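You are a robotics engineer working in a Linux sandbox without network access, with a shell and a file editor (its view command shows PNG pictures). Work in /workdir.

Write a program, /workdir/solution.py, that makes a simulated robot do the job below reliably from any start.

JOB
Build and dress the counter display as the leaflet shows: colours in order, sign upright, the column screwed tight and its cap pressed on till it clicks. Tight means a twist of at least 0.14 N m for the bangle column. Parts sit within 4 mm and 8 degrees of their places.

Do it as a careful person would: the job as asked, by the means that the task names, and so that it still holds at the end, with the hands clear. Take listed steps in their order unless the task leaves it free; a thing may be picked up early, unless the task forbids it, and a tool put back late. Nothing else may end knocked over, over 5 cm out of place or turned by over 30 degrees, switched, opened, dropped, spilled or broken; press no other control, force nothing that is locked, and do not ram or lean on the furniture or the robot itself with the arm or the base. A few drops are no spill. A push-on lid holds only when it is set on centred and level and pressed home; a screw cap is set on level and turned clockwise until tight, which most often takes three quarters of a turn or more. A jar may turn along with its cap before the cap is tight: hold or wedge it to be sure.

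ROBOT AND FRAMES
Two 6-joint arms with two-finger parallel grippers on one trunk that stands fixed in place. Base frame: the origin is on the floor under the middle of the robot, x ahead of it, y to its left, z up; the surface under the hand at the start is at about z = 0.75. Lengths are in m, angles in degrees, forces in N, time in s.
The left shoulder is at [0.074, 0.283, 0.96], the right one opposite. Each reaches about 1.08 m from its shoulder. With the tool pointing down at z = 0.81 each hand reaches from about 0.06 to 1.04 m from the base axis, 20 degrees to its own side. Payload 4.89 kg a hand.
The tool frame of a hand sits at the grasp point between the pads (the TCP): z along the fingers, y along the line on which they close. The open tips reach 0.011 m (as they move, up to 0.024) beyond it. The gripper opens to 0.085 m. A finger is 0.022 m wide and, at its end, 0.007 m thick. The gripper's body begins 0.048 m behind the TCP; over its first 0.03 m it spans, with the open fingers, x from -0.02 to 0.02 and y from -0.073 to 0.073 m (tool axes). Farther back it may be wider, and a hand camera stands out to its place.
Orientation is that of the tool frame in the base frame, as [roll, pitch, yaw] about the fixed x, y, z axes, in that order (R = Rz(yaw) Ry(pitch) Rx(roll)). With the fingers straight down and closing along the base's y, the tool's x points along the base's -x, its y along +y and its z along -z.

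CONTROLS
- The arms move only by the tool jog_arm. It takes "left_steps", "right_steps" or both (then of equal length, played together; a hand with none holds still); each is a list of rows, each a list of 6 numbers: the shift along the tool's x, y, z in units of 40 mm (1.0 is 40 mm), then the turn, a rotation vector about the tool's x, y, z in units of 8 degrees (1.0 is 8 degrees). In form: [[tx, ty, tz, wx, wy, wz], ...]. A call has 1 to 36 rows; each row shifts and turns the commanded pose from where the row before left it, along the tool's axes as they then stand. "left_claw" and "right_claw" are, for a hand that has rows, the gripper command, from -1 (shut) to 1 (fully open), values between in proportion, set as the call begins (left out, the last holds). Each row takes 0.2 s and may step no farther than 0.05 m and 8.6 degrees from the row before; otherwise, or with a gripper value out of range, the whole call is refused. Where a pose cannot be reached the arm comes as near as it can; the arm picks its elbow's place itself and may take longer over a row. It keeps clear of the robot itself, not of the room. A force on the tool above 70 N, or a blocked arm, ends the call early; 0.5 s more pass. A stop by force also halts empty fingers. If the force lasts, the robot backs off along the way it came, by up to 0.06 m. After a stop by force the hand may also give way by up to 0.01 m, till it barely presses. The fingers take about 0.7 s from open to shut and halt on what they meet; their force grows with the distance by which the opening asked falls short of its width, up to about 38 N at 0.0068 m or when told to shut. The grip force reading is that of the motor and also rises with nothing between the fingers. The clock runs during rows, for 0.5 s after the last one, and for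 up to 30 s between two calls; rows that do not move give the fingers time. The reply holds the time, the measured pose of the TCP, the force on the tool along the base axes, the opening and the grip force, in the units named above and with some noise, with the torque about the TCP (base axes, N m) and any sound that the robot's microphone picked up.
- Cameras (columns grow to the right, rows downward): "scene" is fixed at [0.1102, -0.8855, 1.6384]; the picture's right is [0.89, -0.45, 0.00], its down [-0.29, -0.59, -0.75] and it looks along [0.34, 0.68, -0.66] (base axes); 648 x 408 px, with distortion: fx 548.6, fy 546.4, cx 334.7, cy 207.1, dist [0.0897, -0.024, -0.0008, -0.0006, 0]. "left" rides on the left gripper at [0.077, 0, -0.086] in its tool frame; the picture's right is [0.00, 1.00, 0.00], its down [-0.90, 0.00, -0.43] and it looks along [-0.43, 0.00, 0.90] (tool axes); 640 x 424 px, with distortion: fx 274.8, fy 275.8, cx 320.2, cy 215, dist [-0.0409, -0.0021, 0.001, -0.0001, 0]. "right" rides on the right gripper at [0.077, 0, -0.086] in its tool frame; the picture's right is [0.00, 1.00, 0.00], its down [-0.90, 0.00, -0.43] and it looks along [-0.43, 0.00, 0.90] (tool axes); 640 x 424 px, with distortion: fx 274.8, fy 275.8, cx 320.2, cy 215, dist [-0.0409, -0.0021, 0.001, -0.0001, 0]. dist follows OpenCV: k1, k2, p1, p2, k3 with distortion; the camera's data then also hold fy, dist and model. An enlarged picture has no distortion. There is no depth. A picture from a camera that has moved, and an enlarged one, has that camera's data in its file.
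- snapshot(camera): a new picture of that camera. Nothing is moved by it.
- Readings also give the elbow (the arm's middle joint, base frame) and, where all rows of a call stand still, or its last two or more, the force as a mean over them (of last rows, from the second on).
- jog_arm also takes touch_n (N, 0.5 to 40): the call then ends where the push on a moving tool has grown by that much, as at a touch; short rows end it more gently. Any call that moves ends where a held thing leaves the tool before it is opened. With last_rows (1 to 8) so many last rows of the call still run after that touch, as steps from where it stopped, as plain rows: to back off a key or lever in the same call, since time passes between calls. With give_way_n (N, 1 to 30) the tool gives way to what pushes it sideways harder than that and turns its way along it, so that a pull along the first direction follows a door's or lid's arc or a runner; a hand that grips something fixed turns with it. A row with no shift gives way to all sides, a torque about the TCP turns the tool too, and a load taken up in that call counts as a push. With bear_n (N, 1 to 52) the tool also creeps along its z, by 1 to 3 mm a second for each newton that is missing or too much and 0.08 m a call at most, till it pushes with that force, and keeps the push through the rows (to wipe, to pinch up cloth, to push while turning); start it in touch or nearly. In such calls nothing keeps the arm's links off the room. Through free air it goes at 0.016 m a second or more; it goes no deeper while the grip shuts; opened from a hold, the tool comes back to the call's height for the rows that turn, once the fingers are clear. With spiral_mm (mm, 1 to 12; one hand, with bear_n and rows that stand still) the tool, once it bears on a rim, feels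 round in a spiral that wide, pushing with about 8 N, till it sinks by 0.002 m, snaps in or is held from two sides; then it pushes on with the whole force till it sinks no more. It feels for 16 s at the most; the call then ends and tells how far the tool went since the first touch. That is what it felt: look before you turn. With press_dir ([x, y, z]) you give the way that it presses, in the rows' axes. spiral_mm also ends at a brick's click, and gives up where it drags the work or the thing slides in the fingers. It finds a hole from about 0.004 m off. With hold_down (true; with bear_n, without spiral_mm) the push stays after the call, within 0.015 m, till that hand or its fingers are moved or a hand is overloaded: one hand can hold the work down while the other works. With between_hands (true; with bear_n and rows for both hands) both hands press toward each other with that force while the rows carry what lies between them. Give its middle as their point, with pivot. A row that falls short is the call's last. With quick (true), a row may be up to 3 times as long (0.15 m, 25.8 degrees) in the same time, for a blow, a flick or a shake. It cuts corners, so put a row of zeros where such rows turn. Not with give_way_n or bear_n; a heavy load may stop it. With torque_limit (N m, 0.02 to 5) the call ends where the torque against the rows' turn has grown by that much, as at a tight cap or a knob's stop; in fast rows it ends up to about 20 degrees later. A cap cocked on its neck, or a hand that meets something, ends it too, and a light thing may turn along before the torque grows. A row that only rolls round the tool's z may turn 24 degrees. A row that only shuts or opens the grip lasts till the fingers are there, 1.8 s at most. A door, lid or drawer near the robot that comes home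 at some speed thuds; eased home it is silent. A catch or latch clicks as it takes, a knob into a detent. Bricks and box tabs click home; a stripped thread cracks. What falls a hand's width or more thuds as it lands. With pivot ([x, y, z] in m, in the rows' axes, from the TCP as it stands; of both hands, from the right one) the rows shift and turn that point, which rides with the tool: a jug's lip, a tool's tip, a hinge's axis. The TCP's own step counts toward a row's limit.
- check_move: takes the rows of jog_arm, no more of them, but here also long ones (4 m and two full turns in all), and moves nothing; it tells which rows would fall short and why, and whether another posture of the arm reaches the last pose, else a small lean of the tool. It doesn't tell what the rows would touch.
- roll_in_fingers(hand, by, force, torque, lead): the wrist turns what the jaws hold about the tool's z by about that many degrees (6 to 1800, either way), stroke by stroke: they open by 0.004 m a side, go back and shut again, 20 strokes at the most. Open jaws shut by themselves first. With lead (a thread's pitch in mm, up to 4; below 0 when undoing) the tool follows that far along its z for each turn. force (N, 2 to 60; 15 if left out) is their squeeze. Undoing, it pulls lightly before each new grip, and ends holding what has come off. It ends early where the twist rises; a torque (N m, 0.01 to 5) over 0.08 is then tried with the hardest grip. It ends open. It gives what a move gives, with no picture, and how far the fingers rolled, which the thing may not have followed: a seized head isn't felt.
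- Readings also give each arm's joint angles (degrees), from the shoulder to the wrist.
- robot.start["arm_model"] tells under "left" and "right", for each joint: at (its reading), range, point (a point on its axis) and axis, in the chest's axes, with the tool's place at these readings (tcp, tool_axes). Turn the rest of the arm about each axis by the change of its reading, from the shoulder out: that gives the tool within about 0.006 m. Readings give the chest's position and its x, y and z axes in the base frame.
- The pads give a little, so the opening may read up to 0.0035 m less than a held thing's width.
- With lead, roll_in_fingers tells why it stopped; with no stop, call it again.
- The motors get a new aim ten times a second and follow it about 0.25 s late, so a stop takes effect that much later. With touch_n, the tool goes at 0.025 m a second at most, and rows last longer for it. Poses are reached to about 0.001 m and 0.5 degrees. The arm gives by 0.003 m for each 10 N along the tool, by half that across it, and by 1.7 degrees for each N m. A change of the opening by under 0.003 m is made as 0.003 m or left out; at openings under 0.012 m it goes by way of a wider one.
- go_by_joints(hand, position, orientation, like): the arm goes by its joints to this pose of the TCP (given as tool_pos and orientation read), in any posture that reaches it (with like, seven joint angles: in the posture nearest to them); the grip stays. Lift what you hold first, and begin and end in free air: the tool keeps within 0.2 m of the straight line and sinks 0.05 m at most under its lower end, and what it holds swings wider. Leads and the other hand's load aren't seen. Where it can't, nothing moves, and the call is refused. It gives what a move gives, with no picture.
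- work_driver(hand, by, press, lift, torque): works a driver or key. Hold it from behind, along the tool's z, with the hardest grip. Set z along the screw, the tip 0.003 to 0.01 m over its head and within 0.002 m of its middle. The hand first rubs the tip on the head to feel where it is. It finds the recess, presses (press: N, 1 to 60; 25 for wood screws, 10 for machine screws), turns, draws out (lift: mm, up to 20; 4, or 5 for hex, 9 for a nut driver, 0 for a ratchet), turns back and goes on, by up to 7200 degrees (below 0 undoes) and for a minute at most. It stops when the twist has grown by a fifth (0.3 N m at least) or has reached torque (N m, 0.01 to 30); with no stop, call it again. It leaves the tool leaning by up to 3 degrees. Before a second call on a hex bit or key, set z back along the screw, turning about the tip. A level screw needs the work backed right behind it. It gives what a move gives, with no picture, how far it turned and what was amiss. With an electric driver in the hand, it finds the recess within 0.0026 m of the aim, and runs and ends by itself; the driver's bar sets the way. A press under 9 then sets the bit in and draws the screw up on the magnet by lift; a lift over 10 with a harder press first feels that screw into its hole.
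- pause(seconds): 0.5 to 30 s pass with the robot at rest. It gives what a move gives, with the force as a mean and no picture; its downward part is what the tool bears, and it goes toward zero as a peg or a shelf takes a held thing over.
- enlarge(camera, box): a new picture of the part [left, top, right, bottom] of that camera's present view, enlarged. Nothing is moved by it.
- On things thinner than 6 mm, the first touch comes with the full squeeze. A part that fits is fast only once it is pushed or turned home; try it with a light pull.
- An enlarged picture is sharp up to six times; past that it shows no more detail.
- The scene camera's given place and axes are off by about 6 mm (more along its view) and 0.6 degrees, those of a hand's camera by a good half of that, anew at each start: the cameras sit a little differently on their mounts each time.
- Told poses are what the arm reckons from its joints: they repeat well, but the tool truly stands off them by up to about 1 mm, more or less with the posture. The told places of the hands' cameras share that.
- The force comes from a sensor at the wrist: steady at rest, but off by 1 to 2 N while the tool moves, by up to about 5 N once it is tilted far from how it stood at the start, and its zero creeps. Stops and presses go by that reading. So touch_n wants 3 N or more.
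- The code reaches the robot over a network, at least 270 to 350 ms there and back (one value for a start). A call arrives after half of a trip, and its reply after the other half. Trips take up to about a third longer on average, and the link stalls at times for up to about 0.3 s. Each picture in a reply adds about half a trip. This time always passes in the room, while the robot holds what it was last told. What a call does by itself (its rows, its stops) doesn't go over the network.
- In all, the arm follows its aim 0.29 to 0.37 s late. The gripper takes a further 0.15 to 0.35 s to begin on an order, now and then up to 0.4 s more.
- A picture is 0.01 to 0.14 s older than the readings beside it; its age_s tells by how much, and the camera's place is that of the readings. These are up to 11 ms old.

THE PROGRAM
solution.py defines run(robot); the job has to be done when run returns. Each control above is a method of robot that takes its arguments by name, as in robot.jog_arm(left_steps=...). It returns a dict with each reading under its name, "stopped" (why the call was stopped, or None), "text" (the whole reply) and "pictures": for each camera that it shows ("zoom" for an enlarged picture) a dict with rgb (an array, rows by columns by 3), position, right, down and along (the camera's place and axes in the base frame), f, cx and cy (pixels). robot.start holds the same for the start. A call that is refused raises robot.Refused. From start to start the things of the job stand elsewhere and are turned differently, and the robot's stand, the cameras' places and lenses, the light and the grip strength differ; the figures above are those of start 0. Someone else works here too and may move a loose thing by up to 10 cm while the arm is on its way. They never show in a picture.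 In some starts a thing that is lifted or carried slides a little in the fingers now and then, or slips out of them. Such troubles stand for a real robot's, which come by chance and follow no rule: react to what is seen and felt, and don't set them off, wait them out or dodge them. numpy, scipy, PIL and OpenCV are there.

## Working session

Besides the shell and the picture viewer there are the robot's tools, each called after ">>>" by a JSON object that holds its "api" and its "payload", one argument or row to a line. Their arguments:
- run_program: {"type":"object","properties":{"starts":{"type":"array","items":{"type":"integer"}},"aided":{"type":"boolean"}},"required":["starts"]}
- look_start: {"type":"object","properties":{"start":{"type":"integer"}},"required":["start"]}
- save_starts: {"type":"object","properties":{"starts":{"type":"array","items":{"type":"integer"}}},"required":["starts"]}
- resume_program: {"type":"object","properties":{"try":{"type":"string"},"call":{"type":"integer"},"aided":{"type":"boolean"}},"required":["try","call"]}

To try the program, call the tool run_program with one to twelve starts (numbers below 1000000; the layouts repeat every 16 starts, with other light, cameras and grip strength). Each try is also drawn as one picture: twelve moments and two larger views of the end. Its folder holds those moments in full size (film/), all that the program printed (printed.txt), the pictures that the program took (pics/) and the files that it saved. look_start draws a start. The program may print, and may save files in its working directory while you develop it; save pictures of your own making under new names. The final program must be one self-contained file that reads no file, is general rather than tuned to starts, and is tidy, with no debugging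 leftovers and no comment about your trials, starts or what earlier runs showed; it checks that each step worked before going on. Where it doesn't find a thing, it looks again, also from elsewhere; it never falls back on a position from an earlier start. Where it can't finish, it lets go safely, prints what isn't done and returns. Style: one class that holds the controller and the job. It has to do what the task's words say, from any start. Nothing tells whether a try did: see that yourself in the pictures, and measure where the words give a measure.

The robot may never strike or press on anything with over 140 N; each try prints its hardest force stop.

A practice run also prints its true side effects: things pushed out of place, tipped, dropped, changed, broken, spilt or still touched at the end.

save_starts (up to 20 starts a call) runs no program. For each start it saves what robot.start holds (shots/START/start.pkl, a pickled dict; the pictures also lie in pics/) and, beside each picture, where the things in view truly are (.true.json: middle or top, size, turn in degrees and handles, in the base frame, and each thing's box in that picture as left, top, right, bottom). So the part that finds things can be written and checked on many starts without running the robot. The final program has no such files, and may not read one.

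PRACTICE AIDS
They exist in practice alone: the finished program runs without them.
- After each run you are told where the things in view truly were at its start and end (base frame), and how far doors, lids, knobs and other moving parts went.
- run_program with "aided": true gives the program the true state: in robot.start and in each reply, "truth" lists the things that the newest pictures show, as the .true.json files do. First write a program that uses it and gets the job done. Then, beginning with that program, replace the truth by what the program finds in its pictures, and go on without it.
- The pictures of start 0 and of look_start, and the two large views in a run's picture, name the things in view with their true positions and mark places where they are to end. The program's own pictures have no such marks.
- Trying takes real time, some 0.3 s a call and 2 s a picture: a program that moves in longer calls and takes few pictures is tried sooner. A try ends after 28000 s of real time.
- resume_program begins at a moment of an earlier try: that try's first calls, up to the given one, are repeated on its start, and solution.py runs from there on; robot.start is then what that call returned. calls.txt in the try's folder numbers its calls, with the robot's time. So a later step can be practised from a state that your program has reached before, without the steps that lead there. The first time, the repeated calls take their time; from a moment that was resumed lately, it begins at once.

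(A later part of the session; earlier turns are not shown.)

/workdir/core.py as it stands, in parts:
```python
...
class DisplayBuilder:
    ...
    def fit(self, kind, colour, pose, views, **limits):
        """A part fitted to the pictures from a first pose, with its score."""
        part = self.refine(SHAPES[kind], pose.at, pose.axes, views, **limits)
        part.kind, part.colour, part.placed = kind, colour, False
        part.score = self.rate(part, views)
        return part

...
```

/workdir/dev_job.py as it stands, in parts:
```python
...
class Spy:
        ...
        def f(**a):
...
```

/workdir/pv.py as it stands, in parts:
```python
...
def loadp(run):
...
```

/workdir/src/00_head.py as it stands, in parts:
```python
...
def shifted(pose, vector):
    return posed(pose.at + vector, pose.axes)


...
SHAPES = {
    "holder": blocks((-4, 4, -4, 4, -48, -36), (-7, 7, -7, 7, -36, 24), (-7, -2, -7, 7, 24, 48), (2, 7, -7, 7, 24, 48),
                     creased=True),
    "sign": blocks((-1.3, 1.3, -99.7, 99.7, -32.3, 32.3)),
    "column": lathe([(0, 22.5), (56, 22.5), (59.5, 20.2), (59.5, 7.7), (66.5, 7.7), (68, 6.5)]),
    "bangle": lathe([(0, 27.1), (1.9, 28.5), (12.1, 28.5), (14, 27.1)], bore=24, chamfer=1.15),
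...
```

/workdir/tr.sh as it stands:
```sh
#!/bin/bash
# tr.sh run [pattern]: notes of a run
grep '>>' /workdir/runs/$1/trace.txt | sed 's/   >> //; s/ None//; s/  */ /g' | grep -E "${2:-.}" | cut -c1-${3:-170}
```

```bash
cd /workdir; cat src/70_handle.py
```

```text
    # ------------------------------------------------------------------ keeping track of the parts

    def settle(self, part):
        """Tidies a fitted pose: a part's sides are laid level, and what lies almost flat is taken as flat."""
        axis = part.axes[:, 0 if part.kind == "sign" and abs(part.axes[2, 0]) > 0.7 else 2]
        axis = axis * (np.sign(axis[2]) if part.kind in ("ring", "bangle", "sign") else 1)
        tilt = angle(axis, UP)
        if part.shape.turned:
            part.axes = about_z(np.degrees(np.arctan2(axis[1], axis[0]))) @ turn([0.0, np.radians(tilt), 0.0])
        elif part.kind == "holder" and 45 < tilt < 135:
            spin = (np.degrees(np.arctan2(part.axes[2, 1], part.axes[2, 0])) + 45) % 90 - 45
            part.axes = part.axes @ about_z(spin * (abs(spin) < 15))
        if tilt < 6:
            axes = turn(swing(axis, UP)) @ part.axes
            height = self.resting_height(part.shape, part.at[None], axes)[0]
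            if abs(height - part.at[2]) < 0.0015:
                part.at, part.axes = np.r_[part.at[:2], height], axes

    def seats(self, part):
        """The poses near a part in which the display, the rack or the stand would hold it."""
        seats = [compose(self.base, step.place) for step in self.steps if (step.kind, step.colour) == (part.kind, part.colour)]
        if part.kind == "holder" or part.kind in POSTS:
            seats += [compose(self.board, posed(hole + UP * (part.shape.size[2] / 2 - 0.012), np.eye(3))) for hole in RACK_HOLES]
        if part.kind == "sign":
            seats.append(compose(self.board, posed(SIGN_STAND + UP * part.shape.size[2] / 2, np.eye(3))))
            seats = [shifted(seat, seat.axes[:, 1] * np.clip(inward(seat, part.at)[1], -0.05, 0.05)) for seat in seats]
        return [seat for seat in seats if np.linalg.norm(seat.at - part.at) < 0.02]

    def best_fit(self, part, views):
        """The pose near a part that explains the views best; a seat, or the part's way up so far, wins a close call."""
        kind, colour = part.kind, part.colour
        fits = [(1.0, self.fit(kind, colour, part, views))]
        spins, slides = (0, 90) if kind == "holder" else (0,), (0, -4, 4, -8, 8) if kind == "sign" else (0,)
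        trust = (0.0005, 0.005 if kind == "sign" else 0.0005, 0.0002, 0.002, 0.002, 0.002)
        for seat, spin, slide in itertools.product(self.seats(part), spins, slides):
            guess = compose(seat, posed([0, slide * MM, 0], about_z(spin)))
            fits.append((1.2 - spin / 3000, self.fit(kind, colour, guess, views, trust=trust)))
        if max(weight * fit.score for weight, fit in fits) < SURE:
            fits += [(0.97, fit) for other in set(family(kind)) for fit in self.fit_near(other, colour, part.at, views)]
            fits += [(0.97, self.fit(kind, colour, compose(part, posed(UP * rise, turn([tip, 0, 0]))), views))
                     for rise in (0, 0.006, 0.012) for tip in (-0.15, 0, 0.15)]
            if kind == "sign":
                fits += [(0.97, fit) for fit in self.sign_poses(views)]
                fits += [(0.97, self.fit(kind, colour, compose(fit, posed(np.zeros(3), about_z(tip))), views, reach=0.008))
                         for _, fit in sorted(fits, key=lambda item: -item[1].score)[:2] for tip in (-7, 0, 7)]
        _, best = max(fits, key=lambda item: item[0] * item[1].score)
        if kind not in ("ring", "bangle", "sign") and best.axes[2, 2] < 0.9:
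            others = itertools.product(set(family(kind)), (0, np.pi), (0, 90) if kind == "holder" else (0,))
            fits += [(0.97, self.fit(other, colour, posed(best.at, best.axes @ turn([0, flip, 0]) @ about_z(spin)), views))
                     for other, flip, spin in others]
        self.note("fits", [round(float(weight * fit.score), 2) for weight, fit in fits])  #D
        return max(fits, key=lambda item: item[0] * item[1].score)[1]

    def inspect(self, part):
        """Looks closely at a part, in doubt from more sides, and updates its pose and kind; tells whether it is there."""
        for _ in range(3):
            views = self.close_views(part)
            best = self.best_fit(part, views)
            if POSSIBLE / 2 < best.score < LIKELY:
                views += self.close_views(part, 45)
                best = self.best_fit(part, views)
            self.note("inspect", part, best, views)  #D
            seated = any(np.linalg.norm(seat.at - best.at) < 0.002 for seat in self.seats(best))
            if best.score < (POSSIBLE if seated else LIKELY):
                break
            moved = np.linalg.norm(best.at - part.at)
            vars(part).update(vars(best))
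            if part.kind == "sign" and not self.reads_upright(part, views):
                part.axes = part.axes @ turn([np.pi, 0, 0])
            if part.kind == "cap" and abs(part.axes[2, 2]) > 0.7 and self.shows_bore(part, views) == (part.axes[2, 2] > 0):
                vars(part).update(vars(compose(part, posed(-UP * 0.0075, turn([np.pi, 0, 0])))))
            self.settle(part)
            if moved < 0.012:
                return True
        return False

    def look_for(self, kind, colour, views, **where):
        """Adds the likeliest part of a family that a closer look bears out; tells whether there was one."""
        for part in self.identify((family(kind) * 2)[:5], colour, views, **where):
            self.parts.append(part)
            if self.inspect(part):
                return True
            self.parts.pop()
        return False

    def missing(self, kinds, colour):
        """The parts of some kinds and a colour whose whereabouts are not known."""
        wanted = [step.kind for step in self.steps if step.kind in kinds and step.colour == colour]
        for part in self.parts:
            if part.colour == colour and part.kind in wanted:
                wanted.remove(part.kind)
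        return wanted

    def take_stock(self, views):
        """Finds all the parts that are still loose, with a close look at the doubtful and a second search for the missing."""
        self.parts, self.disturbed = [part for part in self.parts if part.placed], False
        for kinds, colour in STOCK:
            self.parts += self.identify(self.missing(kinds, colour), colour, views)
        self.parts = [part for part in self.parts if part.placed or part.score > LIKELY or self.inspect(part)]
        more = []
        for kinds, colour in STOCK:
            for kind in self.missing(kinds, colour):
                self.note("missing", kind, colour)  #D
                more = more or self.views_round(self.base.at) + self.survey(25)
                self.look_for(kind, colour, more, lifts=LIFTS)

    def locate(self, kind, colour, near):
        """A loose part, freshly measured. One that has gone is sought nearby, then on the display, then farther and farther out."""
        searches = [lambda: self.look_for(kind, colour, self.views_round(near), lifts=LIFTS),
                    lambda: self.look_for(kind, colour, self.survey(25)),
                    lambda: self.look_for(kind, colour, self.survey(-20), lifts=LIFTS),
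                    lambda: self.look_for(kind, colour, self.survey(0, TABLE_VIEWS), area=TABLE)]
        tried = []
        while True:
            loose = [part for part in self.parts if part.kind in family(kind) and part.colour == colour
                     and not part.placed and not any(part is other for other in tried)]
            if loose:
                part = min(loose, key=lambda part: (part.kind != kind, np.linalg.norm(part.at - near)))
                if self.inspect(part):
                    tried.append(part)
                else:
                    self.parts = [other for other in self.parts if other is not part]
                    if self.look_for(kind, colour, self.views_round(part.at)):
                        tried.append(self.parts[-1])
            elif not searches:
                raise RuntimeError(f"the {colour} {kind} is not to be found")
            elif searches.pop(0)():
                tried.append(self.parts[-1])
            if tried and tried[-1].kind == kind:
                return tried[-1]

    def fit_base(self, views, spread):
        """The base's pose that explains some views best, sought so many steps of 3 cm and 8 degrees about its last one."""
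        fits, steps = [], range(-spread, spread + 1)
        for x, y, yaw in itertools.product(steps, repeat=3):
            guess = compose(self.base, posed([0.03 * x, 0.03 * y, 0], about_z(8 * yaw)))
            for reach in (0.02,) if spread else (0.003, 0.012, 0.03):
                fit = self.refine(self.base.shape, guess.at, guess.axes, views, reach, (0.02, 0.02, 1e-5, 1e-4, 1e-4, 0.2))
                fit.score = self.agreement(fit.shape, fit.at, fit.axes, views)
                fits.append(fit)
        return max(fits, key=lambda fit: fit.score)

    def check_base(self):
        """Looks whether the base has shifted, and if so carries its pose, and all that is fitted to it, along."""
        views = []
        for slant, yaw in ((8, 0), (25, 60), (25, -60)):
            choices = [(0.3, slant, yaw + more) for more in (0, 30, -30)] + [(0.36, 20, 0)]
            if view := self.look_from(self.active, self.base.at, choices):
                view.screens = [part for part in self.parts if part.at[2] > BASE_TOP]
                views.append(view)
                fit = self.fit_base(views, 0)
                distance, degrees = apart(fit, self.base)
                self.note("base", round(fit.score, 2), np.round((fit.at - self.base.at) / MM, 2), round(degrees, 2))  #D
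                if fit.score > LIKELY and distance < 0.001 and degrees < 0.4:
                    return
        fit = self.fit_base(views, 0)
        if views and fit.score < LIKELY:
            fit = self.fit_base(views, 3)
            self.note("base wide", round(fit.score, 2), np.round((fit.at - self.base.at) / MM, 2), round(apart(fit, self.base)[1], 2))  #D
            self.disturbed = True
        if fit.score > LIKELY:
            change = compose(fit, inverse(self.base))
            for thing in [self.base] + [part for part in self.parts if part.placed]:
                vars(thing).update(vars(compose(change, thing)))
            self.map_ground()

    def hole_offset(self, view):
        """How far the holes that a picture shows lie from where they are expected."""
        found, pixels = self.hole_pixels(view, self.base, 0.003)
        for part in self.parts:
            found &= part.shape.distance(inward(part, outward(self.base, HOLES))) > 0.006
        offsets = self.on_level(view, pixels[found], self.base.at[2]) - outward(self.base, HOLES[found])
        self.note("holes", np.flatnonzero(found), np.round(offsets[:, :2] / MM, 2).tolist())  #D
        return np.median([*offsets, np.zeros(3)], 0)

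    def measure_held(self, hand):
        """Finds how the part sits in the fingers, where it can shift and tip but stays in their plane.

        The pose in which it was gripped is favoured, and poses with which it did not go in are doubted.
        """
        tool, held, part = self.pose(hand), self.held, self.held.part
        vars(part).update(vars(compose(tool, held)))
        views = [self.look(hand, part)]
        guesses = [(1.45, held.gripped, (0.001, 0.001, 2e-5, 1e-3, 1e-3, 1e-3))]
        for x, z, tip in ((0, 0, 0), (5, 0, 0), (-5, 0, 0), (0, 5, 0), (0, 10, 0), (0, 0, 0.2), (0, 0, -0.2)) * (part.kind != "sign"):
            guess = posed(held.gripped.at + np.array([x, 0, z]) * MM, turn([0, tip, 0]) @ held.gripped.axes)
            guesses.append((1.0, guess, (0.005, 0.001, 0.005, 1e-3, 0.2, 1e-3)))
        fits = []
        for weight, guess, trust in guesses:
            fit = self.fit(part.kind, part.colour, compose(tool, guess), views, trust=trust, frame=tool.axes)
            seen = compose(inverse(tool), fit)
            seen = posed(seen.at * [1, 0, 1], turn(turn_vector(seen.axes @ guess.axes.T) * [0, 1, 0]) @ guess.axes)
            doubts = sum(distance < 0.002 and degrees < 3 for distance, degrees in (apart(seen, tried) for tried in held.tried))
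            fits.append((weight * fit.score * 0.75**doubts, seen))
        _, seen = max(fits, key=lambda item: item[0])
        fit = self.fit(part.kind, part.colour, compose(tool, seen), views, trust=[1e-5] * 6)  #D
        self.note("held", part, fit, views, np.round((seen.at - held.gripped.at) / MM, 2), round(apart(seen, held.gripped)[1], 1), np.round([f[0] for f in fits], 2))  #D
        vars(held).update(vars(seen))
        held.tried.append(seen)

    # ------------------------------------------------------------------ taking and setting down

    def feel(self, hand, goal, force=6):
        """Moves slowly to a pose, or to where the hand meets something; returns how far it is short of it."""
        self.move(hand, goal, 0.002, touch_n=force)
        return np.linalg.norm(goal.at - self.pose(hand).at)

    def holding(self, hand):
        width = self.held.width
        return max(width - 0.0045, width / 2) < self.opening(hand) < width + 0.0025

    def let_go(self, hand, opening):
        """Opens the fingers and draws the hand back."""
        self.set_fingers(hand, opening)
        self.held = None
        self.move(hand, backed(self.aim[hand], STAND_OFF), 0.008)

    def set_down(self, hand):
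        """Lowers what a hand still holds until it meets something, and lets go."""
        if self.holding(hand):
            self.feel(hand, shifted(self.aim[hand], -UP * (self.aim[hand].at[2] - TABLE_TOP)))
        self.let_go(hand, self.held.width + 0.009)

    def grasp(self, part, plan):
        """Shuts the fingers on a part, and tells whether they hold it."""
        hand, tool, opening = plan.hand, plan.pick.tool, plan.pick.opening
        if not self.travel(hand, backed(tool, STAND_OFF), opening):
            self.note("no way")  #D
            return False
        view = self.look(hand, part)
        fit = self.fit(part.kind, part.colour, part, [view], trust=(0.001, 0.001, 2e-5, 1e-3, 1e-3, 1e-3))
        self.note("last", part, fit, [view])  #D
        if fit.score < 0.25:
            return False
        tool = shifted(tool, fit.at - part.at)
        part.at = fit.at
        reply = self.drive(hand, glide(self.aim[hand], backed(tool, 0.012), 0.005), touch_n=6)
        if reply["stopped"] or self.feel(hand, tool) > 0.003:
            self.note("blocked")  #D
            self.move(hand, backed(tool, STAND_OFF), 0.008)
            self.disturbed = True
            return False
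        if plan.pick.sink:
            self.feel(hand, backed(tool, -plan.pick.sink), 4)
        self.set_fingers(hand, max(0, plan.grip.width - 0.01))
        grip = compose(inverse(self.pose(hand)), compose(tool, plan.grip))
        grip.at[1] = 0
        self.held = Record(**vars(grip), width=plan.grip.width, part=part, gripped=grip, tried=[], sag=0)
        if not self.holding(hand):
            self.note("missed")  #D
            self.let_go(hand, opening)
        return self.held is not None

    def pick(self, part, plan):
        """Grips a part and lifts it, and tells whether it got so far; a pose that fails is shunned from then on."""
        hand = plan.hand
        if self.grasp(part, plan):
            gripped = self.aim[hand]
            if self.feel(hand, shifted(gripped, UP * 0.03), 10) < 0.005 or not self.holding(hand):
                return True
            self.note("stuck")  #D
            self.feel(hand, gripped)
            self.let_go(hand, plan.pick.opening)
        self.shunned.append(plan.pick.tool)
        return False

    def hand_over(self, edges, step):
        """Turns the sign, held by its edges, for the other hand to take by its faces; returns that hand's plan, or None."""
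        giver, taker, held, sign = edges.hand, other_hand(edges.hand), self.held, self.held.part
        if self.holding(giver) and self.travel(giver, edges.offer) and self.holding(giver):
            vars(sign).update(vars(compose(self.pose(giver), held)))
            self.parts.append(Record(**vars(self.pose(giver)), shape=SHAPES["hand"]))
            self.held, self.active = None, taker
            plan = self.plan_home(sign, step, [taker])
            self.note("handover", giver, np.round(held.at / MM), plan and (round(plan.cost, 1), np.round(plan.grip.at / MM)))  #D
            taken = plan and self.grasp(sign, plan)
            if taken:
                held = self.held
                self.parts[-1] = Record(**vars(self.pose(taker)), shape=SHAPES["hand"])
                self.let_go(giver, edges.pick.opening)
            self.park(giver if taken else taker)
            self.parts.pop()
            self.held, self.active = held, taker if taken else giver
            if taken:
                return plan
        self.note("put back")  #D
        if self.holding(giver):
            self.travel(giver, shifted(edges.pick.tool, UP * 0.02))
        self.set_down(giver)
        self.disturbed = True
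        return None

    def drag(self, part):
        """Presses lightly on a part that cannot be gripped where it lies, and draws it into the open."""
        shift, hand = self.way_out(part, self.parts), nearer_hand(part.at)
        if shift is None:
            shift, self.disturbed = self.way_out(part, [other for other in self.parts if other.placed]), True
        if shift is None:
            raise RuntimeError(f"the {part.colour} {part.kind} cannot be gripped where it lies")
        core = outward(part, part.shape.core)
        spot = core[np.linalg.norm((core - part.at - 0.003 * unit(shift))[:, :2], axis=1).argmin()]
        plumb = spot + UP * np.arange(0, 0.09, 0.001)[:, None]
        at = plumb[part.shape.distance(inward(part, plumb)) < 0.008][-1] + UP * (tip_reach(0) - 0.008)
        tools = [posed(at, facing(yaw)) for yaw in sorted(range(-120, 121, 30), key=abs)]
        tool = max(tools, key=lambda tool: self.clearance(part, [tool, shifted(tool, shift / 2), shifted(tool, shift)], 0))
        self.note("drag", np.round(shift / MM), np.round(inward(self.base, at) / MM))  #D
        if self.travel(hand, shifted(tool, UP * 0.035), 0):
            self.feel(hand, shifted(tool, -UP * 0.012), 4)
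            end = shifted(self.aim[hand], shift + 0.004 * unit(shift))
            self.bear(hand, glide(self.aim[hand], end, 0.002) + [end] * 2, 5)
            self.move(hand, shifted(self.aim[hand], UP * 0.035), 0.008)
            part.at = part.at + shift

    def deliver(self, plan, step):
        """Sets the part in the hand where the plan wants it; if it will not go in, on a free spot of the mat."""
        hand, part, to_display, arrived = plan.hand, self.held.part, plan.final, False
        for attempt in range(6):
            if attempt == 3:
                plan = self.plan_relief(hand, step) or plan
            arrived = self.holding(hand) and self.lower(plan, attempt)
            if arrived or not self.holding(hand):
                break
            self.note("again", round(self.held.sag / MM))  #D
            self.shunned.append(plan.put.tool)
            self.feel(hand, shifted(self.aim[hand], UP * (self.held.sag + 0.015)), 15)
        vars(part).update(vars(compose(self.pose(hand), self.held)))
        lost = not (arrived and self.holding(hand))
        if lost:
            self.note("lost")  #D
            self.set_down(hand)
        else:
            self.let_go(hand, plan.put.opening)
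        self.disturbed |= lost or to_display != plan.final
        if to_display or lost:
            self.check_base()

    def lower(self, plan, attempt):
        """Carries the part over its place and lets it down by feel; tells whether it went in.

        A part that stops higher than the rim of its place may have sagged in the fingers, and is given room for that.
        """
        hand, held, how, place = plan.hand, self.held, HANDLING[self.held.part.kind], compose(plan.put.tool, plan.grip)
        entry = plan.final * (how.entry - plan.put.drop)
        over = shifted(compose(place, inverse(held)), UP * (entry + held.sag + 0.012))
        if not (self.travel(hand, over, **({"touch_n": 10} if attempt else {})) and self.holding(hand)):
            return False
        if plan.final:
            place = shifted(place, self.hole_offset(self.look(hand)))
        self.measure_held(hand)
        tool = compose(place, inverse(held))

        def height():
            return self.pose(hand).at[2] - tool.at[2]

        def entered():
            return not plan.final or height() < entry - max(how.bite - 0.005 * attempt, 0.002)

        clear = entry + held.sag + 0.004
        for hop in HOPS:
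            self.move(hand, shifted(tool, hop + UP * clear), 0.004, touch_n=10)
            self.feel(hand, shifted(tool, hop - UP * 0.003), 5)
            clear = max(entry + 0.004, height() + 0.002)
            self.note("seat", np.round((self.pose(hand).at - tool.at) / MM, 1))  #D
            if entered() or not self.holding(hand):
                break
        if height() > entry + 0.004:
            held.sag = height()
        if attempt and not entered() and self.holding(hand):
            self.bear(hand, [self.aim[hand]] * 3, 12, spiral_mm=3)
            self.note("spiral", np.round((self.pose(hand).at - tool.at) / MM, 1))  #D
        elif plan.final and entered() and not plan.put.drop:
            self.feel(hand, shifted(self.aim[hand], -UP * entry), 12)
            self.note("push", np.round((self.pose(hand).at - tool.at) / MM, 1))  #D
        return entered()

    # ------------------------------------------------------------------ fastening

    def free_yaws(self, part, at, opening):
        """The widest range of yaws, falling, in which a hand at a point over a part touches nothing."""
        yaws = np.arange(130, -131, -5)
        runs, _ = ndimage.label([self.clearance(part, [posed(at, facing(yaw))], opening) > 0.006 for yaw in yaws])
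        if not runs.any():
            raise RuntimeError(f"there is no room for the hand at the {part.kind}")
        return yaws[runs == np.bincount(runs)[1:].argmax() + 1]

    def screw(self, part):
        """Turns the column clockwise, in strokes that keep the hand off the sign; tells whether it came tight."""
        hand, at = nearer_hand(part.at), np.r_[part.at[:2], BASE_TOP + 0.052]
        wide, narrow = HANDLING["column"].width + np.array([0.01, -0.01])
        first, last = self.free_yaws(part, at, wide)[:28][[0, -1]]
        start, end = posed(at, facing(first)), posed(at, facing(last))
        if not self.travel(hand, backed(start, STAND_OFF), wide) or self.feel(hand, start) > 0.003:
            return False
        twist = 0
        for _ in range(24):
            slack = self.readings[hand + "_moment"][2]
            self.set_fingers(hand, narrow)
            if self.bear(hand, glide(self.aim[hand], end, 0.01, 4), 5, torque_limit=0.12)["stopped"]:
                for _ in range(12):
                    self.move(hand, posed(self.aim[hand].at, self.aim[hand].axes @ about_z(2)))
                    twist = self.readings[hand + "_moment"][2] - slack
                    if twist >= TIGHT:
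                        break
            self.set_fingers(hand, wide)
            self.note("twist", round(twist, 2), np.round((self.pose(hand).at - at) / MM, 1))  #D
            if twist >= TIGHT:
                break
            self.move(hand, posed(at, self.aim[hand].axes), 0.005)
            self.move(hand, start)
        self.move(hand, backed(self.aim[hand], STAND_OFF), 0.008)
        return twist >= TIGHT

    def press(self, part):
        """Presses on the middle of the cap with the shut fingers, harder each time; tells whether it clicked."""
        hand, at = nearer_hand(part.at), outward(self.base, STUD + UP * (0.081 + tip_reach(0)))
        top = posed(at, facing(min(self.free_yaws(part, at, 0), key=abs)))
        if not self.travel(hand, shifted(top, UP * 0.03), 0):
            return False
        self.feel(hand, shifted(top, -UP * 0.008), 5)
        self.note("cap touch", np.round((self.pose(hand).at - top.at) / MM, 1))  #D
        for force in (40, 52):
            if not self.clicked:
                self.bear(hand, [self.aim[hand]] * 10, force)
                self.note("cap", force, self.clicked, np.round((self.pose(hand).at - top.at) / MM, 1))  #D
        self.move(hand, shifted(top, UP * 0.03), 0.008)
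        return self.clicked
```

```bash
cd /workdir; cat dev_job.py; cat pv.py st.py; cat ev.sh; ls runs | tail -30; du -sh runs; df -h . | tail -1
```

```text
import pickle,time,base64,zlib,traceback,re
np.set_printoptions(precision=2,suppress=True,linewidth=200)
UNTIL=AT=None; CUT=0; VERBOSE=True; HOOK=None; CHAOS=None
NAMES={'holder':'sign holder','sign':'display sign','ring':'resin ring','bangle':'small resin bangle'}
class Spy:
    def __init__(s,r,n=0): s.r=r; s.start=r.start; s.Refused=r.Refused; s.n=n; s.last=dict(r.start); s.truth=[]; s.sign_was=None; s.lines=[]
    def __getattr__(s,k):
        def f(**a):
            s.n+=1; rep=getattr(s.r,k)(**a); s.last.update({x:y for x,y in rep.items() if x!='pictures'})
            extra=[l for l in rep['text'].split('\n') if not re.match(r'(time_s|left_|right_|left joints|right joints|stopped in|chest|truth|It is|Picture|\s*$)',l)] if not rep.get('pictures') or k=='jog_arm' else []
            h='left' if 'left_steps' in a or a.get('hand')=='left' else 'right'
            opt={x:(np.round(y,2).tolist()) for x,y in a.items() if not x.endswith('steps') and x not in('camera','hand','box')}
            if k not in('snapshot','enlarge'):
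                s.lines.append(f"#{s.n} {k} {h} {len(a.get(h+'_steps',[]))} {opt} p={rep.get(h+'_tool_pos')} F={rep.get(h+'_force')} M={rep.get(h+'_moment')} w={rep.get(h+'_opening')} g={rep.get(h+'_gripper_force')} {(rep.get('stopped') or '')[:110]} {extra}")
            if rep.get('pictures'):
                s.truth=rep.get('truth') or []
                for t in s.truth:
                    if t['name']=='display sign':
                        c=(t['centre'],t.get('tilt'),t.get('yaw'))
                        if c!=getattr(s,'sign_was',None) and (t['centre'][2]<0.885): s.lines.append(f"   >> truth sign {c} at {s.n}")
                        s.sign_was=c
            return rep
        return f
def strip(x):
    return x and Record(**{k:v for k,v in vars(x).items() if k!='shape'})
class Enough(Exception): pass
class Dev(DisplayBuilder):
    pics=[]
    def say(self,*w):
        line=' '.join(map(str,w)); self.robot.lines.append('   >> '+line)
        if VERBOSE: print(self.robot.n,line)
    def note(self,tag,*w):
        if w and hasattr(w[0],'kind'):
            part,fit,views=w[:3]
            T=[t for t in self.robot.truth if np.linalg.norm(np.array(t.get('centre',[9,9,9]))-fit.at)<0.012]
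            t=min(T,key=lambda t:np.linalg.norm(t['centre']-fit.at),default=None)
            self.say(tag,fit.kind,fit.colour,f's{fit.score:.2f} tilt{angle(fit.axes[:,2],UP):.1f}','' if tag=='held' else f'moved{(fit.at-part.at)*1e3}',t and f"err{(fit.at-t['centre'])*1e3} t{t.get('tilt')}",*w[3:])
            for k,v in enumerate(views):
                i=np.ascontiguousarray(v.rgb[...,::-1]).astype(np.uint8)
                self.pics.append((self.robot.n,tag,strip(fit),strip(compose(self.pose(v.hand),self.held)) if tag=='held' else strip(part),v.hand,cv2.imencode('.png',i)[1],v.lens,v.told,v.opening,t,[strip(p) for p in self.parts if p is not part]))
        else: self.say(tag,*w)
    def calibrate(self): return [] if self.resumed else super().calibrate()
    def survey(self,*a): return [] if self.resumed else super().survey(*a)
    def take_stock(self,views):
        if self.resumed: self.resumed=False; return
        super().take_stock(views); self.say('stock',len(self.parts),[(p.colour,p.kind,round(float(p.score),2)) for p in self.parts if p.score<0.5])
    def review(self): self.say('==== review - - - call',self.robot.n); super().review()
    def advance(self,step):
        k=[t is step for t in self.steps].index(True); self.out[self.robot.n]=self.dump(k)
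        if UNTIL is not None and k>=UNTIL: raise Enough
        if k!=self.at_step:
            self.say('==== step',k,step.kind,step.colour,'call',self.robot.n); self.at_step=k
            self.doom=bool(CHAOS) and not step.tries and self.rng.random()<CHAOS.get(step.kind.split()[-1],0)
        else: self.say('advance call',self.robot.n)
        super().advance(step)
    doom=False
    def lower(self,plan,attempt):
        self.armed=self.doom and plan.final; return super().lower(plan,attempt)
    armed=False
    def drive(self,hand,poses,opening=None,**o):
        if self.armed and self.held:
            self.armed=self.doom=False; k=int(self.rng.integers(2,max(3,len(poses)-CUT))); w=self.held.width
            rep=super().drive(hand,poses[:k])
            if rep['stopped']: return rep
            self.say('CHAOS drop',k,len(poses),np.round(inward(self.base,compose(self.pose(hand),self.held).at)*1e3))
            super().drive(hand,(poses[k:]+[poses[-1]]*3)[:3],w+0.008)
            return super().drive(hand,[self.aim[hand]]*3,max(0,w-0.01))
        return super().drive(hand,poses,opening,**o)
    def dump(self,k):
        return dict(k=k,n=self.robot.n,to_fasten=[t.to_fasten for t in self.steps],shunned=list(self.shunned),done=[next((i for i,p in enumerate(self.parts) if p is t.part),None) for t in self.steps],mount=self.mount,offset=self.offset,white=self.white,base=strip(self.base),board=strip(self.board),leaflet=strip(self.leaflet),parts=[strip(p) for p in self.parts],aim=dict(self.aim),active=self.active,arms=self.arms,frames=self.frames,chest=self.chest,readings={k:v for k,v in self.readings.items() if k not in('pictures','truth','arm_model')})
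    def load(self,S):
        vars(self).update({k:v for k,v in S.items() if k not in('k','n','s','done','to_fasten')})
        self.steps=leaflet_steps()
        for t,i in zip(self.steps,S.get('done',[])): t.part=None if i is None else self.parts[i]
        for t,f in zip(self.steps,S.get('to_fasten',[not t.part and t.to_fasten for t in self.steps])): t.to_fasten=f
        self.leaflet.shape=SHAPES['leaflet']; self.base.shape=SHAPES['base']; self.board.shape=SHAPES['board']
        for p in self.parts: p.shape=SHAPES[p.kind]
        self.map_ground()
        if 'aim' not in S:
            self.aim={h:self.pose(h) for h in SIDE}
            for p in self.parts: self.settle(p)
def run(robot):
    SS=pickle.loads(zlib.decompress(base64.b64decode(STATES))); out={}; t0=time.process_time()
    if 'resume' in SS:
        S=SS['resume']; r=Spy(robot,S['n']); d=Dev.__new__(Dev); d.robot=r; d.held=None; d.clicked=d.disturbed=False; d.shunned=[]; d.load(S)
        if AT: r.n=AT; d.readings=dict(robot.start); d.aim={h:d.pose(h) for h in SIDE}
    else:
        r=Spy(robot); d=Dev(r); S=SS.get(tuple(robot.start['left_tool_pos'])+tuple(robot.start['right_tool_pos']),{})
        if S: d.load(S)
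    d.rng=np.random.default_rng(int(robot.start['pictures']['scene']['f']*1000) if 'scene' in robot.start.get('pictures',{}) else 1)
    d.out=out; d.resumed=bool(S); d.at_step=None
    try:
        if HOOK: globals()[HOOK](d,r)
        else: d.build(); d.say('==== end - - call',r.n); d.stand_clear(); print('DONE')
    except Enough: print('ENOUGH')
    except RuntimeError as e: d.say('FAIL',e); print('FAIL',d.at_step,e)
    except Exception: d.say('FAIL',traceback.format_exc()[-600:]); VERBOSE or print(traceback.format_exc()[-200:])
    finally:
        print('calls',r.n,'cpu',round(time.process_time()-t0),'time',r.last.get('time_s'))
        pickle.dump(out,open('states.pkl','wb')); pickle.dump((d.dump(0),d.pics),open('pics.pkl','wb')); open('trace.txt','w').write('\n'.join(r.lines))

# python3 pv.py run idx... : overlays of noted fits
from off import *
import sys
def loadp(run):
    S,P=pickle.load(open(f'/workdir/runs/{run}/pics.pkl','rb'))
    d=DisplayBuilder.__new__(DisplayBuilder); vars(d).update({k:v for k,v in S.items() if k not in('k','n')}); d.held=None
    d.leaflet.shape=SHAPES['leaflet']; d.base.shape=SHAPES['base']; d.board.shape=SHAPES['board']; d.map_ground(); d.parts=[]; out=[]
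    for n,tag,fit,prior,hand,png,lens,told,op,t,others in P:
        rgb=cv2.imdecode(png,1)[...,::-1]; d.pose=lambda h:shifted(told,d.offset[h]); d.readings[hand+'_opening']=op
        v=d.make_view(hand,dict(rgb=rgb,f=lens[0,0],fy=lens[1,1],cx=lens[0,2],cy=lens[1,2]))
        fit.shape=SHAPES[fit.kind]
        for o in others: o.shape=SHAPES[o.kind]
        v.screens=[o for o in others+[d.base,d.board] if o.shape.distance(inward(o,np.linspace(fit.at,v.at,20))).min()<max(fit.shape.size)/2+0.01]
        out.append(NS(n=n,tag=tag,fit=fit,prior=prior,view=v,truth=t,others=others))
    return d,out
if __name__=='__main__':
    d,P=loadp(sys.argv[1]); sel=sys.argv[2:]; I=[]
    for p in P:
        if not sel or str(p.n) in sel or p.tag in sel or p.fit.kind.split()[0] in sel:
            i=draw(d,p.view,[p.fit]); i=cv2.resize(i,(640,424)); cv2.putText(i,f'{p.n} {p.tag} {p.fit.score:.2f}',(5,22),0,.7,(255,255,0),2); I.append(i)
    mont(I,'v/a.png',3 if len(I)<=9 else 4,1 if len(I)<=6 else .75)
from off import *
import sys
def state(run,call=None):
    S=pickle.load(open(f'/workdir/runs/{run}/pics.pkl','rb'))[0] if call is None else pickle.load(open(f'/workdir/runs/{run}/states.pkl','rb'))[call]
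    d=DisplayBuilder.__new__(DisplayBuilder); d.held=None; d.clicked=d.disturbed=False; d.shunned=[]
    vars(d).update({k:v for k,v in S.items() if k not in('k','n','s','done')}); d.steps=leaflet_steps()
    for t,i in zip(d.steps,S.get('done',[])): t.part=None if i is None else d.parts[i]
    d.leaflet.shape=SHAPES['leaflet']; d.base.shape=SHAPES['base']; d.board.shape=SHAPES['board']
    for p in d.parts: p.shape=SHAPES[p.kind]
    d.map_ground(); return d
def show(d,kind=None):
    for p in d.parts:
        if not p.placed and (kind is None or kind in p.kind): print(p.kind,p.colour,np.round(inward(d.base,p.at)*1e3),np.round(p.axes[:,2],2),np.round(p.axes[:,0],2),round(getattr(p,'score',0),2))
import json
from PIL import Image
def rawviews(d,run,lo,hi):
    V=[]
    for f in sorted(glob.glob(f'/workdir/runs/{run}/pics/*.png')):
        n,h=f.split('/')[-1][:-4].split('_')
        if lo<=int(n)<=hi and h in SIDE:
            J=json.load(open(f[:-4]+'.json')); J['rgb']=np.asarray(Image.open(f).convert('RGB'))
            cam=posed(J['position'],np.array([J['right'],J['down'],J['along']]).T); told=compose(cam,inverse(posed(CAMERA_AT,CAMERA_AXES)))
            d.pose=lambda h:shifted(told,d.offset[h]); d.readings[h+'_opening']=0.085
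            v=d.make_view(h,J); v.n=int(n); V.append(v); del d.pose
    return V
#!/bin/bash
# ev.sh NNN : events of all starts of a run
for d in /workdir/runs/$1_start*; do r=$(basename $d); [ -f $d/trace.txt ] || continue; echo "--- $r left-tool:$(grep -c 'left the tool' $d/trace.txt) $(grep -o 'heard: [a-z ]*' $d/trace.txt | sort | uniq -c | tr -s ' \n' ' ')"
/workdir/tr.sh $r . 300 | awk '/====/{if(n>3||p>2||i>3)print h": seats "n" plans "p" inspects "i; h=$3" "$4" "$5" @"$NF;n=0;p=0;i=0;next} /^seat/{n++} /^plan/{p++} /^inspect/{i++} /^(CHAOS|drag|handover|put back|lost|again|blocked|missed|stuck|no way|spiral|FAIL|cap 52)/{print h": "substr($0,1,60)} /^inspect.* s0\.[0-4]/{print h": "substr($0,1,110)} /^stock/&&$2!=19{print "stock",$2} END{if(n>3||p>2||i>7)print h": seats "n" plans "p" inspects "i}'; done
031_start40
031_start41
031_start42
031_start43
032_start38
032_start43
032_start44
032_start45
032_start46
032_start47
033_start45
033_start46
033_start48
033_start49
033_start50
033_start51
034_start52
034_start53
034_start54
034_start55
034_start56
034_start57
035_start58
035_start59
035_start60
035_start61
035_start62
035_start63
036_start59
tmp
8.9G	runs
/dev/vda        252G   11G   71G  13% /
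```

```bash
cd /workdir; cp -r src /tmp/src_ctx9a; cat > t_kind.py <<'E'
from pv import *
import itertools as it
for run in sys.argv[1:]:
    d,P=loadp(run)
    for n,g in it.groupby([p for p in P if p.tag=='inspect' and 'post' in p.fit.kind],key=lambda p:p.n):
        g=list(g); f=g[0].fit; V=[p.view for p in g]; t=g[0].truth
        if f.axes[2,2]<0.9: continue
        sc={}
        for k in ('short post','medium post','tall post'):
            gr=(SHAPES[k].size[2]-f.shape.size[2])/2
            sc[k]=[d.fit(k,'white',shifted(f,e*gr*f.axes[:,2]),V).score for e in ((1,-1) if gr else (1,))]
        own=sc.pop(f.kind)[0]
        print(run,n,f.kind,'|',t and t['name'],t and np.round((f.at-t['centre'])*1e3,1),f'{f.score:.2f} own {own:.2f}',{k[:3]:np.round(v,2).tolist() for k,v in sc.items()},f'ratio {max(map(max,sc.values()))/own:.2f}',flush=True)
E
export OMP_NUM_THREADS=1 OPENBLAS_NUM_THREADS=1; ls runs | grep ^030; (python3 t_kind.py 036_start59 035_start58 035_start60 > /tmp/k1.txt &  python3 t_kind.py $(ls runs | grep ^030 | head -4) > /tmp/k2.txt; wait); cat /tmp/k1.txt /tmp/k2.txt | cut -c1-190
```

```text
030_start32
030_start33
030_start34
030_start35
030_start36
030_start37
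036_start59 1087 tall post | tall ring post [-0.3  0.5  0. ] 0.81 own 0.81 {'sho': [0.45, 0.54], 'med': [0.54, 0.62]} ratio 0.76
036_start59 1101 medium post | tall ring post [-0.6  0.6 -6.7] 0.83 own 0.83 {'sho': [0.78, 0.38], 'tal': [0.83, 0.56]} ratio 0.99
036_start59 1105 medium post | tall ring post [-0.2  0.6 -7.4] 0.82 own 0.74 {'sho': [0.82, 0.39], 'tal': [0.81, 0.39]} ratio 1.11
036_start59 1312 medium post | medium ring post [-0.4  0.2 -0.4] 0.68 own 0.71 {'sho': [0.4, 0.48], 'tal': [0.32, 0.72]} ratio 1.03
036_start59 1399 tall post | tall ring post [-0.7  0.5 -0.4] 0.56 own 0.63 {'sho': [0.3, 0.5], 'med': [0.38, 0.52]} ratio 0.81
035_start58 663 short post | short ring post [-0.  -0.1  0.9] 0.82 own 0.82 {'med': [0.43, 0.64], 'tal': [0.41, 0.75]} ratio 0.91
035_start58 689 short post | short ring post [0.3 0.3 0.8] 0.67 own 0.67 {'med': [0.32, 0.72], 'tal': [0.28, 0.71]} ratio 1.08
035_start58 693 short post | short ring post [0.2 0.  0.5] 0.73 own 0.73 {'med': [0.38, 0.56], 'tal': [0.31, 0.6]} ratio 0.82
035_start58 761 short post | short ring post [-0.   0.1 -0.1] 0.57 own 0.60 {'med': [0.28, 0.64], 'tal': [0.23, 0.61]} ratio 1.06
035_start58 772 short post | short ring post [ 0.4 -0.5  0.3] 0.72 own 0.73 {'med': [0.39, 0.54], 'tal': [0.32, 0.62]} ratio 0.85
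035_start58 793 short post | short ring post [ 0.2  0.1 -0.1] 0.57 own 0.68 {'med': [0.34, 0.68], 'tal': [0.29, 0.68]} ratio 1.01
035_start58 797 medium post | medium ring post [ 0.4 -0.1 -0.1] 0.70 own 0.84 {'sho': [0.49, 0.59], 'tal': [0.51, 0.83]} ratio 0.99
035_start58 819 medium post | medium ring post [ 0.4  0.2 -0.2] 0.55 own 0.68 {'sho': [0.39, 0.48], 'tal': [0.33, 0.68]} ratio 1.01
035_start58 823 medium post | medium ring post [0.2 0.1 0.8] 0.75 own 0.75 {'sho': [0.43, 0.51], 'tal': [0.39, 0.55]} ratio 0.73
035_start58 891 medium post | medium ring post [ 0.2  0.  -0.2] 0.65 own 0.64 {'sho': [0.36, 0.45], 'tal': [0.29, 0.67]} ratio 1.04
035_start58 895 short post | short ring post [ 0.1 -0.2 -0.1] 0.59 own 0.63 {'med': [0.29, 0.63], 'tal': [0.24, 0.61]} ratio 1.00
035_start58 899 short post | short ring post [-0.1  0.1 -0.2] 0.54 own 0.62 {'med': [0.27, 0.65], 'tal': [0.24, 0.67]} ratio 1.09
035_start58 958 medium post | medium ring post [ 0.3  0.3 -0.2] 0.55 own 0.67 {'sho': [0.39, 0.5], 'tal': [0.31, 0.7]} ratio 1.05
035_start58 962 short post | short ring post [0.  0.2 1.2] 0.65 own 0.67 {'med': [0.34, 0.66], 'tal': [0.29, 0.68]} ratio 1.02
035_start58 966 short post | short ring post [-0.1  0.4  0.9] 0.64 own 0.63 {'med': [0.33, 0.68], 'tal': [0.29, 0.67]} ratio 1.07
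035_start58 1016 medium post | medium ring post [-0.5 -0.  -0.2] 0.61 own 0.62 {'sho': [0.34, 0.44], 'tal': [0.28, 0.64]} ratio 1.03
035_start58 1022 tall post | tall ring post [0.1 0.1 0.8] 0.82 own 0.82 {'sho': [0.44, 0.56], 'med': [0.56, 0.62]} ratio 0.76
035_start58 1044 tall post | tall ring post [-0.4  0.1 -0.2] 0.58 own 0.63 {'sho': [0.31, 0.49], 'med': [0.37, 0.53]} ratio 0.84
035_start58 1176 medium post | medium ring post [-0.5 -0.  -0.2] 0.58 own 0.60 {'sho': [0.31, 0.45], 'tal': [0.29, 0.64]} ratio 1.08
035_start58 1180 short post | short ring post [ 0.  -0.1 -0.1] 0.61 own 0.63 {'med': [0.29, 0.63], 'tal': [0.24, 0.61]} ratio 1.00
035_start60 530 short post | short ring post [0.6 0.5 0.2] 0.78 own 0.86 {'med': [0.39, 0.84], 'tal': [0.3, 0.85]} ratio 0.99
035_start60 553 short post | short ring post [0.3 0.7 0.1] 0.63 own 0.65 {'med': [0.31, 0.7], 'tal': [0.24, 0.67]} ratio 1.07
035_start60 599 short post | short ring post [0.1 0.1 0.1] 0.56 own 0.64 {'med': [0.29, 0.65], 'tal': [0.24, 0.65]} ratio 1.02
035_start60 603 medium post | medium ring post [0.7 0.2 0.7] 0.74 own 0.73 {'sho': [0.42, 0.52], 'tal': [0.38, 0.57]} ratio 0.78
035_start60 667 medium post | medium ring post [0.5 0.5 0.1] 0.61 own 0.65 {'sho': [0.34, 0.47], 'tal': [0.3, 0.7]} ratio 1.07
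035_start60 671 short post | short ring post [ 0.3 -0.2  0.1] 0.67 own 0.67 {'med': [0.31, 0.68], 'tal': [0.25, 0.68]} ratio 1.01
035_start60 675 short post | short ring post [-0.  -0.3  0.1] 0.63 own 0.67 {'med': [0.29, 0.68], 'tal': [0.25, 0.67]} ratio 1.03
035_start60 685 medium post | medium ring post [0.5 0.5 0.1] 0.56 own 0.65 {'sho': [0.37, 0.49], 'tal': [0.3, 0.69]} ratio 1.06
035_start60 689 medium post | medium ring post [0.4 0.1 0.9] 0.71 own 0.73 {'sho': [0.39, 0.53], 'tal': [0.35, 0.64]} ratio 0.88
035_start60 711 medium post | medium ring post [ 0.5 -0.5  0.1] 0.63 own 0.64 {'sho': [0.37, 0.46], 'tal': [0.31, 0.68]} ratio 1.07
035_start60 716 tall post | tall ring post [0.6 0.2 1.1] 0.85 own 0.86 {'sho': [0.39, 0.57], 'med': [0.53, 0.64]} ratio 0.74
035_start60 785 medium post | medium ring post [ 0.4 -0.3  0.1] 0.63 own 0.63 {'sho': [0.34, 0.44], 'tal': [0.31, 0.65]} ratio 1.03
035_start60 789 medium post | medium ring post [0.4 0.6 0.1] 0.61 own 0.67 {'sho': [0.36, 0.48], 'tal': [0.32, 0.67]} ratio 1.01
035_start60 793 short post | short ring post [-0.1  0.1  0.1] 0.57 own 0.66 {'med': [0.31, 0.66], 'tal': [0.25, 0.65]} ratio 1.00
035_start60 797 short post | short ring post [-0.1 -0.3  0.1] 0.56 own 0.62 {'med': [0.29, 0.67], 'tal': [0.25, 0.64]} ratio 1.10
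035_start60 809 tall post | tall ring post [-0.1 -0.1  0.7] 0.84 own 0.84 {'sho': [0.42, 0.55], 'med': [0.53, 0.62]} ratio 0.74
035_start60 833 tall post | tall ring post [0.8 0.2 0.1] 0.62 own 0.63 {'sho': [0.29, 0.47], 'med': [0.35, 0.52]} ratio 0.83
035_start60 903 tall post | tall ring post [0.6 0.5 0.1] 0.62 own 0.67 {'sho': [0.33, 0.48], 'med': [0.38, 0.51]} ratio 0.77
035_start60 907 medium post | medium ring post [ 0.4 -0.3  0.1] 0.60 own 0.59 {'sho': [0.33, 0.44], 'tal': [0.31, 0.63]} ratio 1.07
035_start60 911 medium post | medium ring post [0.3 0.7 0.1] 0.62 own 0.67 {'sho': [0.36, 0.49], 'tal': [0.3, 0.7]} ratio 1.05
035_start60 915 short post | short ring post [ 0.  -0.   0.1] 0.58 own 0.66 {'med': [0.31, 0.66], 'tal': [0.25, 0.64]} ratio 1.01
035_start60 920 short post | short ring post [-0.  -0.2  0.2] 0.61 own 0.64 {'med': [0.29, 0.67], 'tal': [0.24, 0.65]} ratio 1.05
035_start60 1031 tall post | tall ring post [0.7 0.4 0.1] 0.60 own 0.67 {'sho': [0.32, 0.5], 'med': [0.37, 0.53]} ratio 0.79
035_start60 1035 medium post | medium ring post [ 0.2 -0.3  0.1] 0.57 own 0.62 {'sho': [0.36, 0.45], 'tal': [0.3, 0.63]} ratio 1.02
035_start60 1039 medium post | medium ring post [0.4 0.7 0.1] 0.61 own 0.66 {'sho': [0.39, 0.48], 'tal': [0.31, 0.69]} ratio 1.04
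035_start60 1043 short post | short ring post [ 0.  -0.   0.1] 0.59 own 0.65 {'med': [0.28, 0.65], 'tal': [0.25, 0.66]} ratio 1.00
035_start60 1182 medium post | medium ring post [ 0.4 -0.5  0.1] 0.64 own 0.64 {'sho': [0.34, 0.46], 'tal': [0.3, 0.69]} ratio 1.08
035_start60 1186 short post | short ring post [-0.  -0.2  0.1] 0.58 own 0.63 {'med': [0.29, 0.65], 'tal': [0.25, 0.65]} ratio 1.03
030_start32 412 short post | short ring post [ 0.3 -0.1  0.1] 0.78 own 0.83 {'med': [0.43, 0.84], 'tal': [0.38, 0.82]} ratio 1.02
030_start32 434 short post | short ring post [0.2 0.3 0.1] 0.61 own 0.65 {'med': [0.33, 0.69], 'tal': [0.29, 0.67]} ratio 1.06
030_start32 438 short post | short ring post [ 0.5 -0.5  0.4] 0.76 own 0.75 {'med': [0.4, 0.58], 'tal': [0.34, 0.65]} ratio 0.86
030_start32 459 short post | short ring post [-0.2 -0.1 -0. ] 0.58 own 0.59 {'med': [0.31, 0.62], 'tal': [0.28, 0.62]} ratio 1.05
030_start32 463 medium post | medium ring post [-0.4 -0.2  1.6] 0.80 own 0.80 {'sho': [0.5, 0.6], 'tal': [0.46, 0.58]} ratio 0.75
030_start32 485 medium post | medium ring post [-0.2 -0.7  0. ] 0.61 own 0.63 {'sho': [0.36, 0.5], 'tal': [0.3, 0.72]} ratio 1.14
030_start32 529 medium post | medium ring post [0.1 0.4 0. ] 0.62 own 0.64 {'sho': [0.38, 0.47], 'tal': [0.33, 0.66]} ratio 1.02
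030_start32 533 tall post | tall ring post [0.5 0.  0.6] 0.87 own 0.87 {'sho': [0.43, 0.58], 'med': [0.53, 0.65]} ratio 0.76
030_start32 555 tall post | tall ring post [ 0.2 -0.7  0.1] 0.67 own 0.69 {'sho': [0.32, 0.5], 'med': [0.41, 0.54]} ratio 0.79
030_start33 456 short post | short ring post [-0.3  0.3  1.2] 0.81 own 0.81 {'med': [0.45, 0.61], 'tal': [0.38, 0.68]} ratio 0.84
030_start33 481 short post | short ring post [0.1 0.5 0.4] 0.56 own 0.62 {'med': [0.32, 0.65], 'tal': [0.26, 0.66]} ratio 1.05
030_start33 485 short post | short ring post [0.1 0.4 0.5] 0.78 own 0.79 {'med': [0.41, 0.81], 'tal': [0.33, 0.81]} ratio 1.03
030_start33 511 short post | short ring post [-0.   0.8  0.4] 0.60 own 0.59 {'med': [0.29, 0.64], 'tal': [0.26, 0.63]} ratio 1.08
030_start33 515 medium post | medium ring post [0.  0.5 0.3] 0.73 own 0.74 {'sho': [0.42, 0.52], 'tal': [0.42, 0.55]} ratio 0.74
030_start33 537 medium post | medium ring post [0.1 0.5 0.4] 0.59 own 0.60 {'sho': [0.33, 0.43], 'tal': [0.29, 0.64]} ratio 1.06
030_start33 541 medium post | medium ring post [-0.1  0.4  0.8] 0.71 own 0.70 {'sho': [0.36, 0.5], 'tal': [0.36, 0.53]} ratio 0.76
030_start33 563 medium post | medium ring post [0.4 0.5 0.4] 0.59 own 0.59 {'sho': [0.33, 0.42], 'tal': [0.31, 0.59]} ratio 1.01
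030_start33 567 tall post | tall ring post [0.  0.7 0.5] 0.75 own 0.75 {'sho': [0.39, 0.49], 'med': [0.49, 0.54]} ratio 0.73
030_start33 589 tall post | tall ring post [0.1 0.6 0.4] 0.64 own 0.65 {'sho': [0.33, 0.48], 'med': [0.38, 0.51]} ratio 0.80
030_start34 444 short post | short ring post [0.3 0.1 0.6] 0.80 own 0.82 {'med': [0.53, 0.64], 'tal': [0.41, 0.74]} ratio 0.91
030_start34 465 short post | short ring post [ 0.7 -0.7 -0. ] 0.63 own 0.64 {'med': [0.35, 0.68], 'tal': [0.28, 0.69]} ratio 1.08
030_start34 469 short post | short ring post [0.3 0.2 0. ] 0.81 own 0.84 {'med': [0.46, 0.84], 'tal': [0.39, 0.83]} ratio 0.99
030_start34 493 short post | short ring post [ 0.  -0.5 -0. ] 0.66 own 0.66 {'med': [0.36, 0.67], 'tal': [0.3, 0.67]} ratio 1.02
030_start34 497 medium post | medium ring post [ 0.3 -0.1  0.1] 0.73 own 0.72 {'sho': [0.43, 0.5], 'tal': [0.43, 0.54]} ratio 0.76
030_start34 519 medium post | medium ring post [ 0.2 -0.3 -0. ] 0.63 own 0.65 {'sho': [0.36, 0.47], 'tal': [0.34, 0.67]} ratio 1.04
030_start34 523 medium post | medium ring post [ 0.2 -0.3  0.4] 0.71 own 0.70 {'sho': [0.39, 0.51], 'tal': [0.38, 0.53]} ratio 0.75
030_start34 547 medium post | medium ring post [-0.  0. -0.] 0.63 own 0.66 {'sho': [0.42, 0.45], 'tal': [0.36, 0.64]} ratio 0.98
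030_start34 551 tall post | tall ring post [0.4 0.2 0.5] 0.79 own 0.79 {'sho': [0.44, 0.55], 'med': [0.54, 0.62]} ratio 0.79
030_start34 573 tall post | tall ring post [-0.1 -0.3 -0. ] 0.64 own 0.66 {'sho': [0.33, 0.49], 'med': [0.43, 0.52]} ratio 0.79
030_start35 419 short post | short ring post [0.  0.4 0.8] 0.77 own 0.75 {'med': [0.56, 0.64], 'tal': [0.45, 0.72]} ratio 0.96
030_start35 442 short post | short ring post [-0.5  0.4  0.2] 0.63 own 0.64 {'med': [0.35, 0.66], 'tal': [0.31, 0.65]} ratio 1.03
030_start35 446 short post | short ring post [-0.3  0.1  0.3] 0.75 own 0.73 {'med': [0.42, 0.58], 'tal': [0.38, 0.68]} ratio 0.94
030_start35 468 short post | short ring post [-0.2 -0.3  0.2] 0.60 own 0.61 {'med': [0.33, 0.62], 'tal': [0.3, 0.64]} ratio 1.05
030_start35 473 medium post | medium ring post [-0.2  0.2  0.6] 0.76 own 0.76 {'sho': [0.41, 0.55], 'tal': [0.47, 0.63]} ratio 0.82
030_start35 497 medium post | medium ring post [0.2 0.  0.2] 0.63 own 0.62 {'sho': [0.37, 0.48], 'tal': [0.35, 0.66]} ratio 1.06
030_start35 501 medium post | medium ring post [-0.1 -0.1  0.5] 0.67 own 0.68 {'sho': [0.4, 0.51], 'tal': [0.39, 0.54]} ratio 0.79
030_start35 525 medium post | medium ring post [0.3 0.1 0.2] 0.63 own 0.64 {'sho': [0.38, 0.48], 'tal': [0.34, 0.67]} ratio 1.04
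030_start35 577 tall post | tall ring post [-0.6  0.5  0.2] 0.63 own 0.64 {'sho': [0.32, 0.49], 'med': [0.38, 0.54]} ratio 0.84
```

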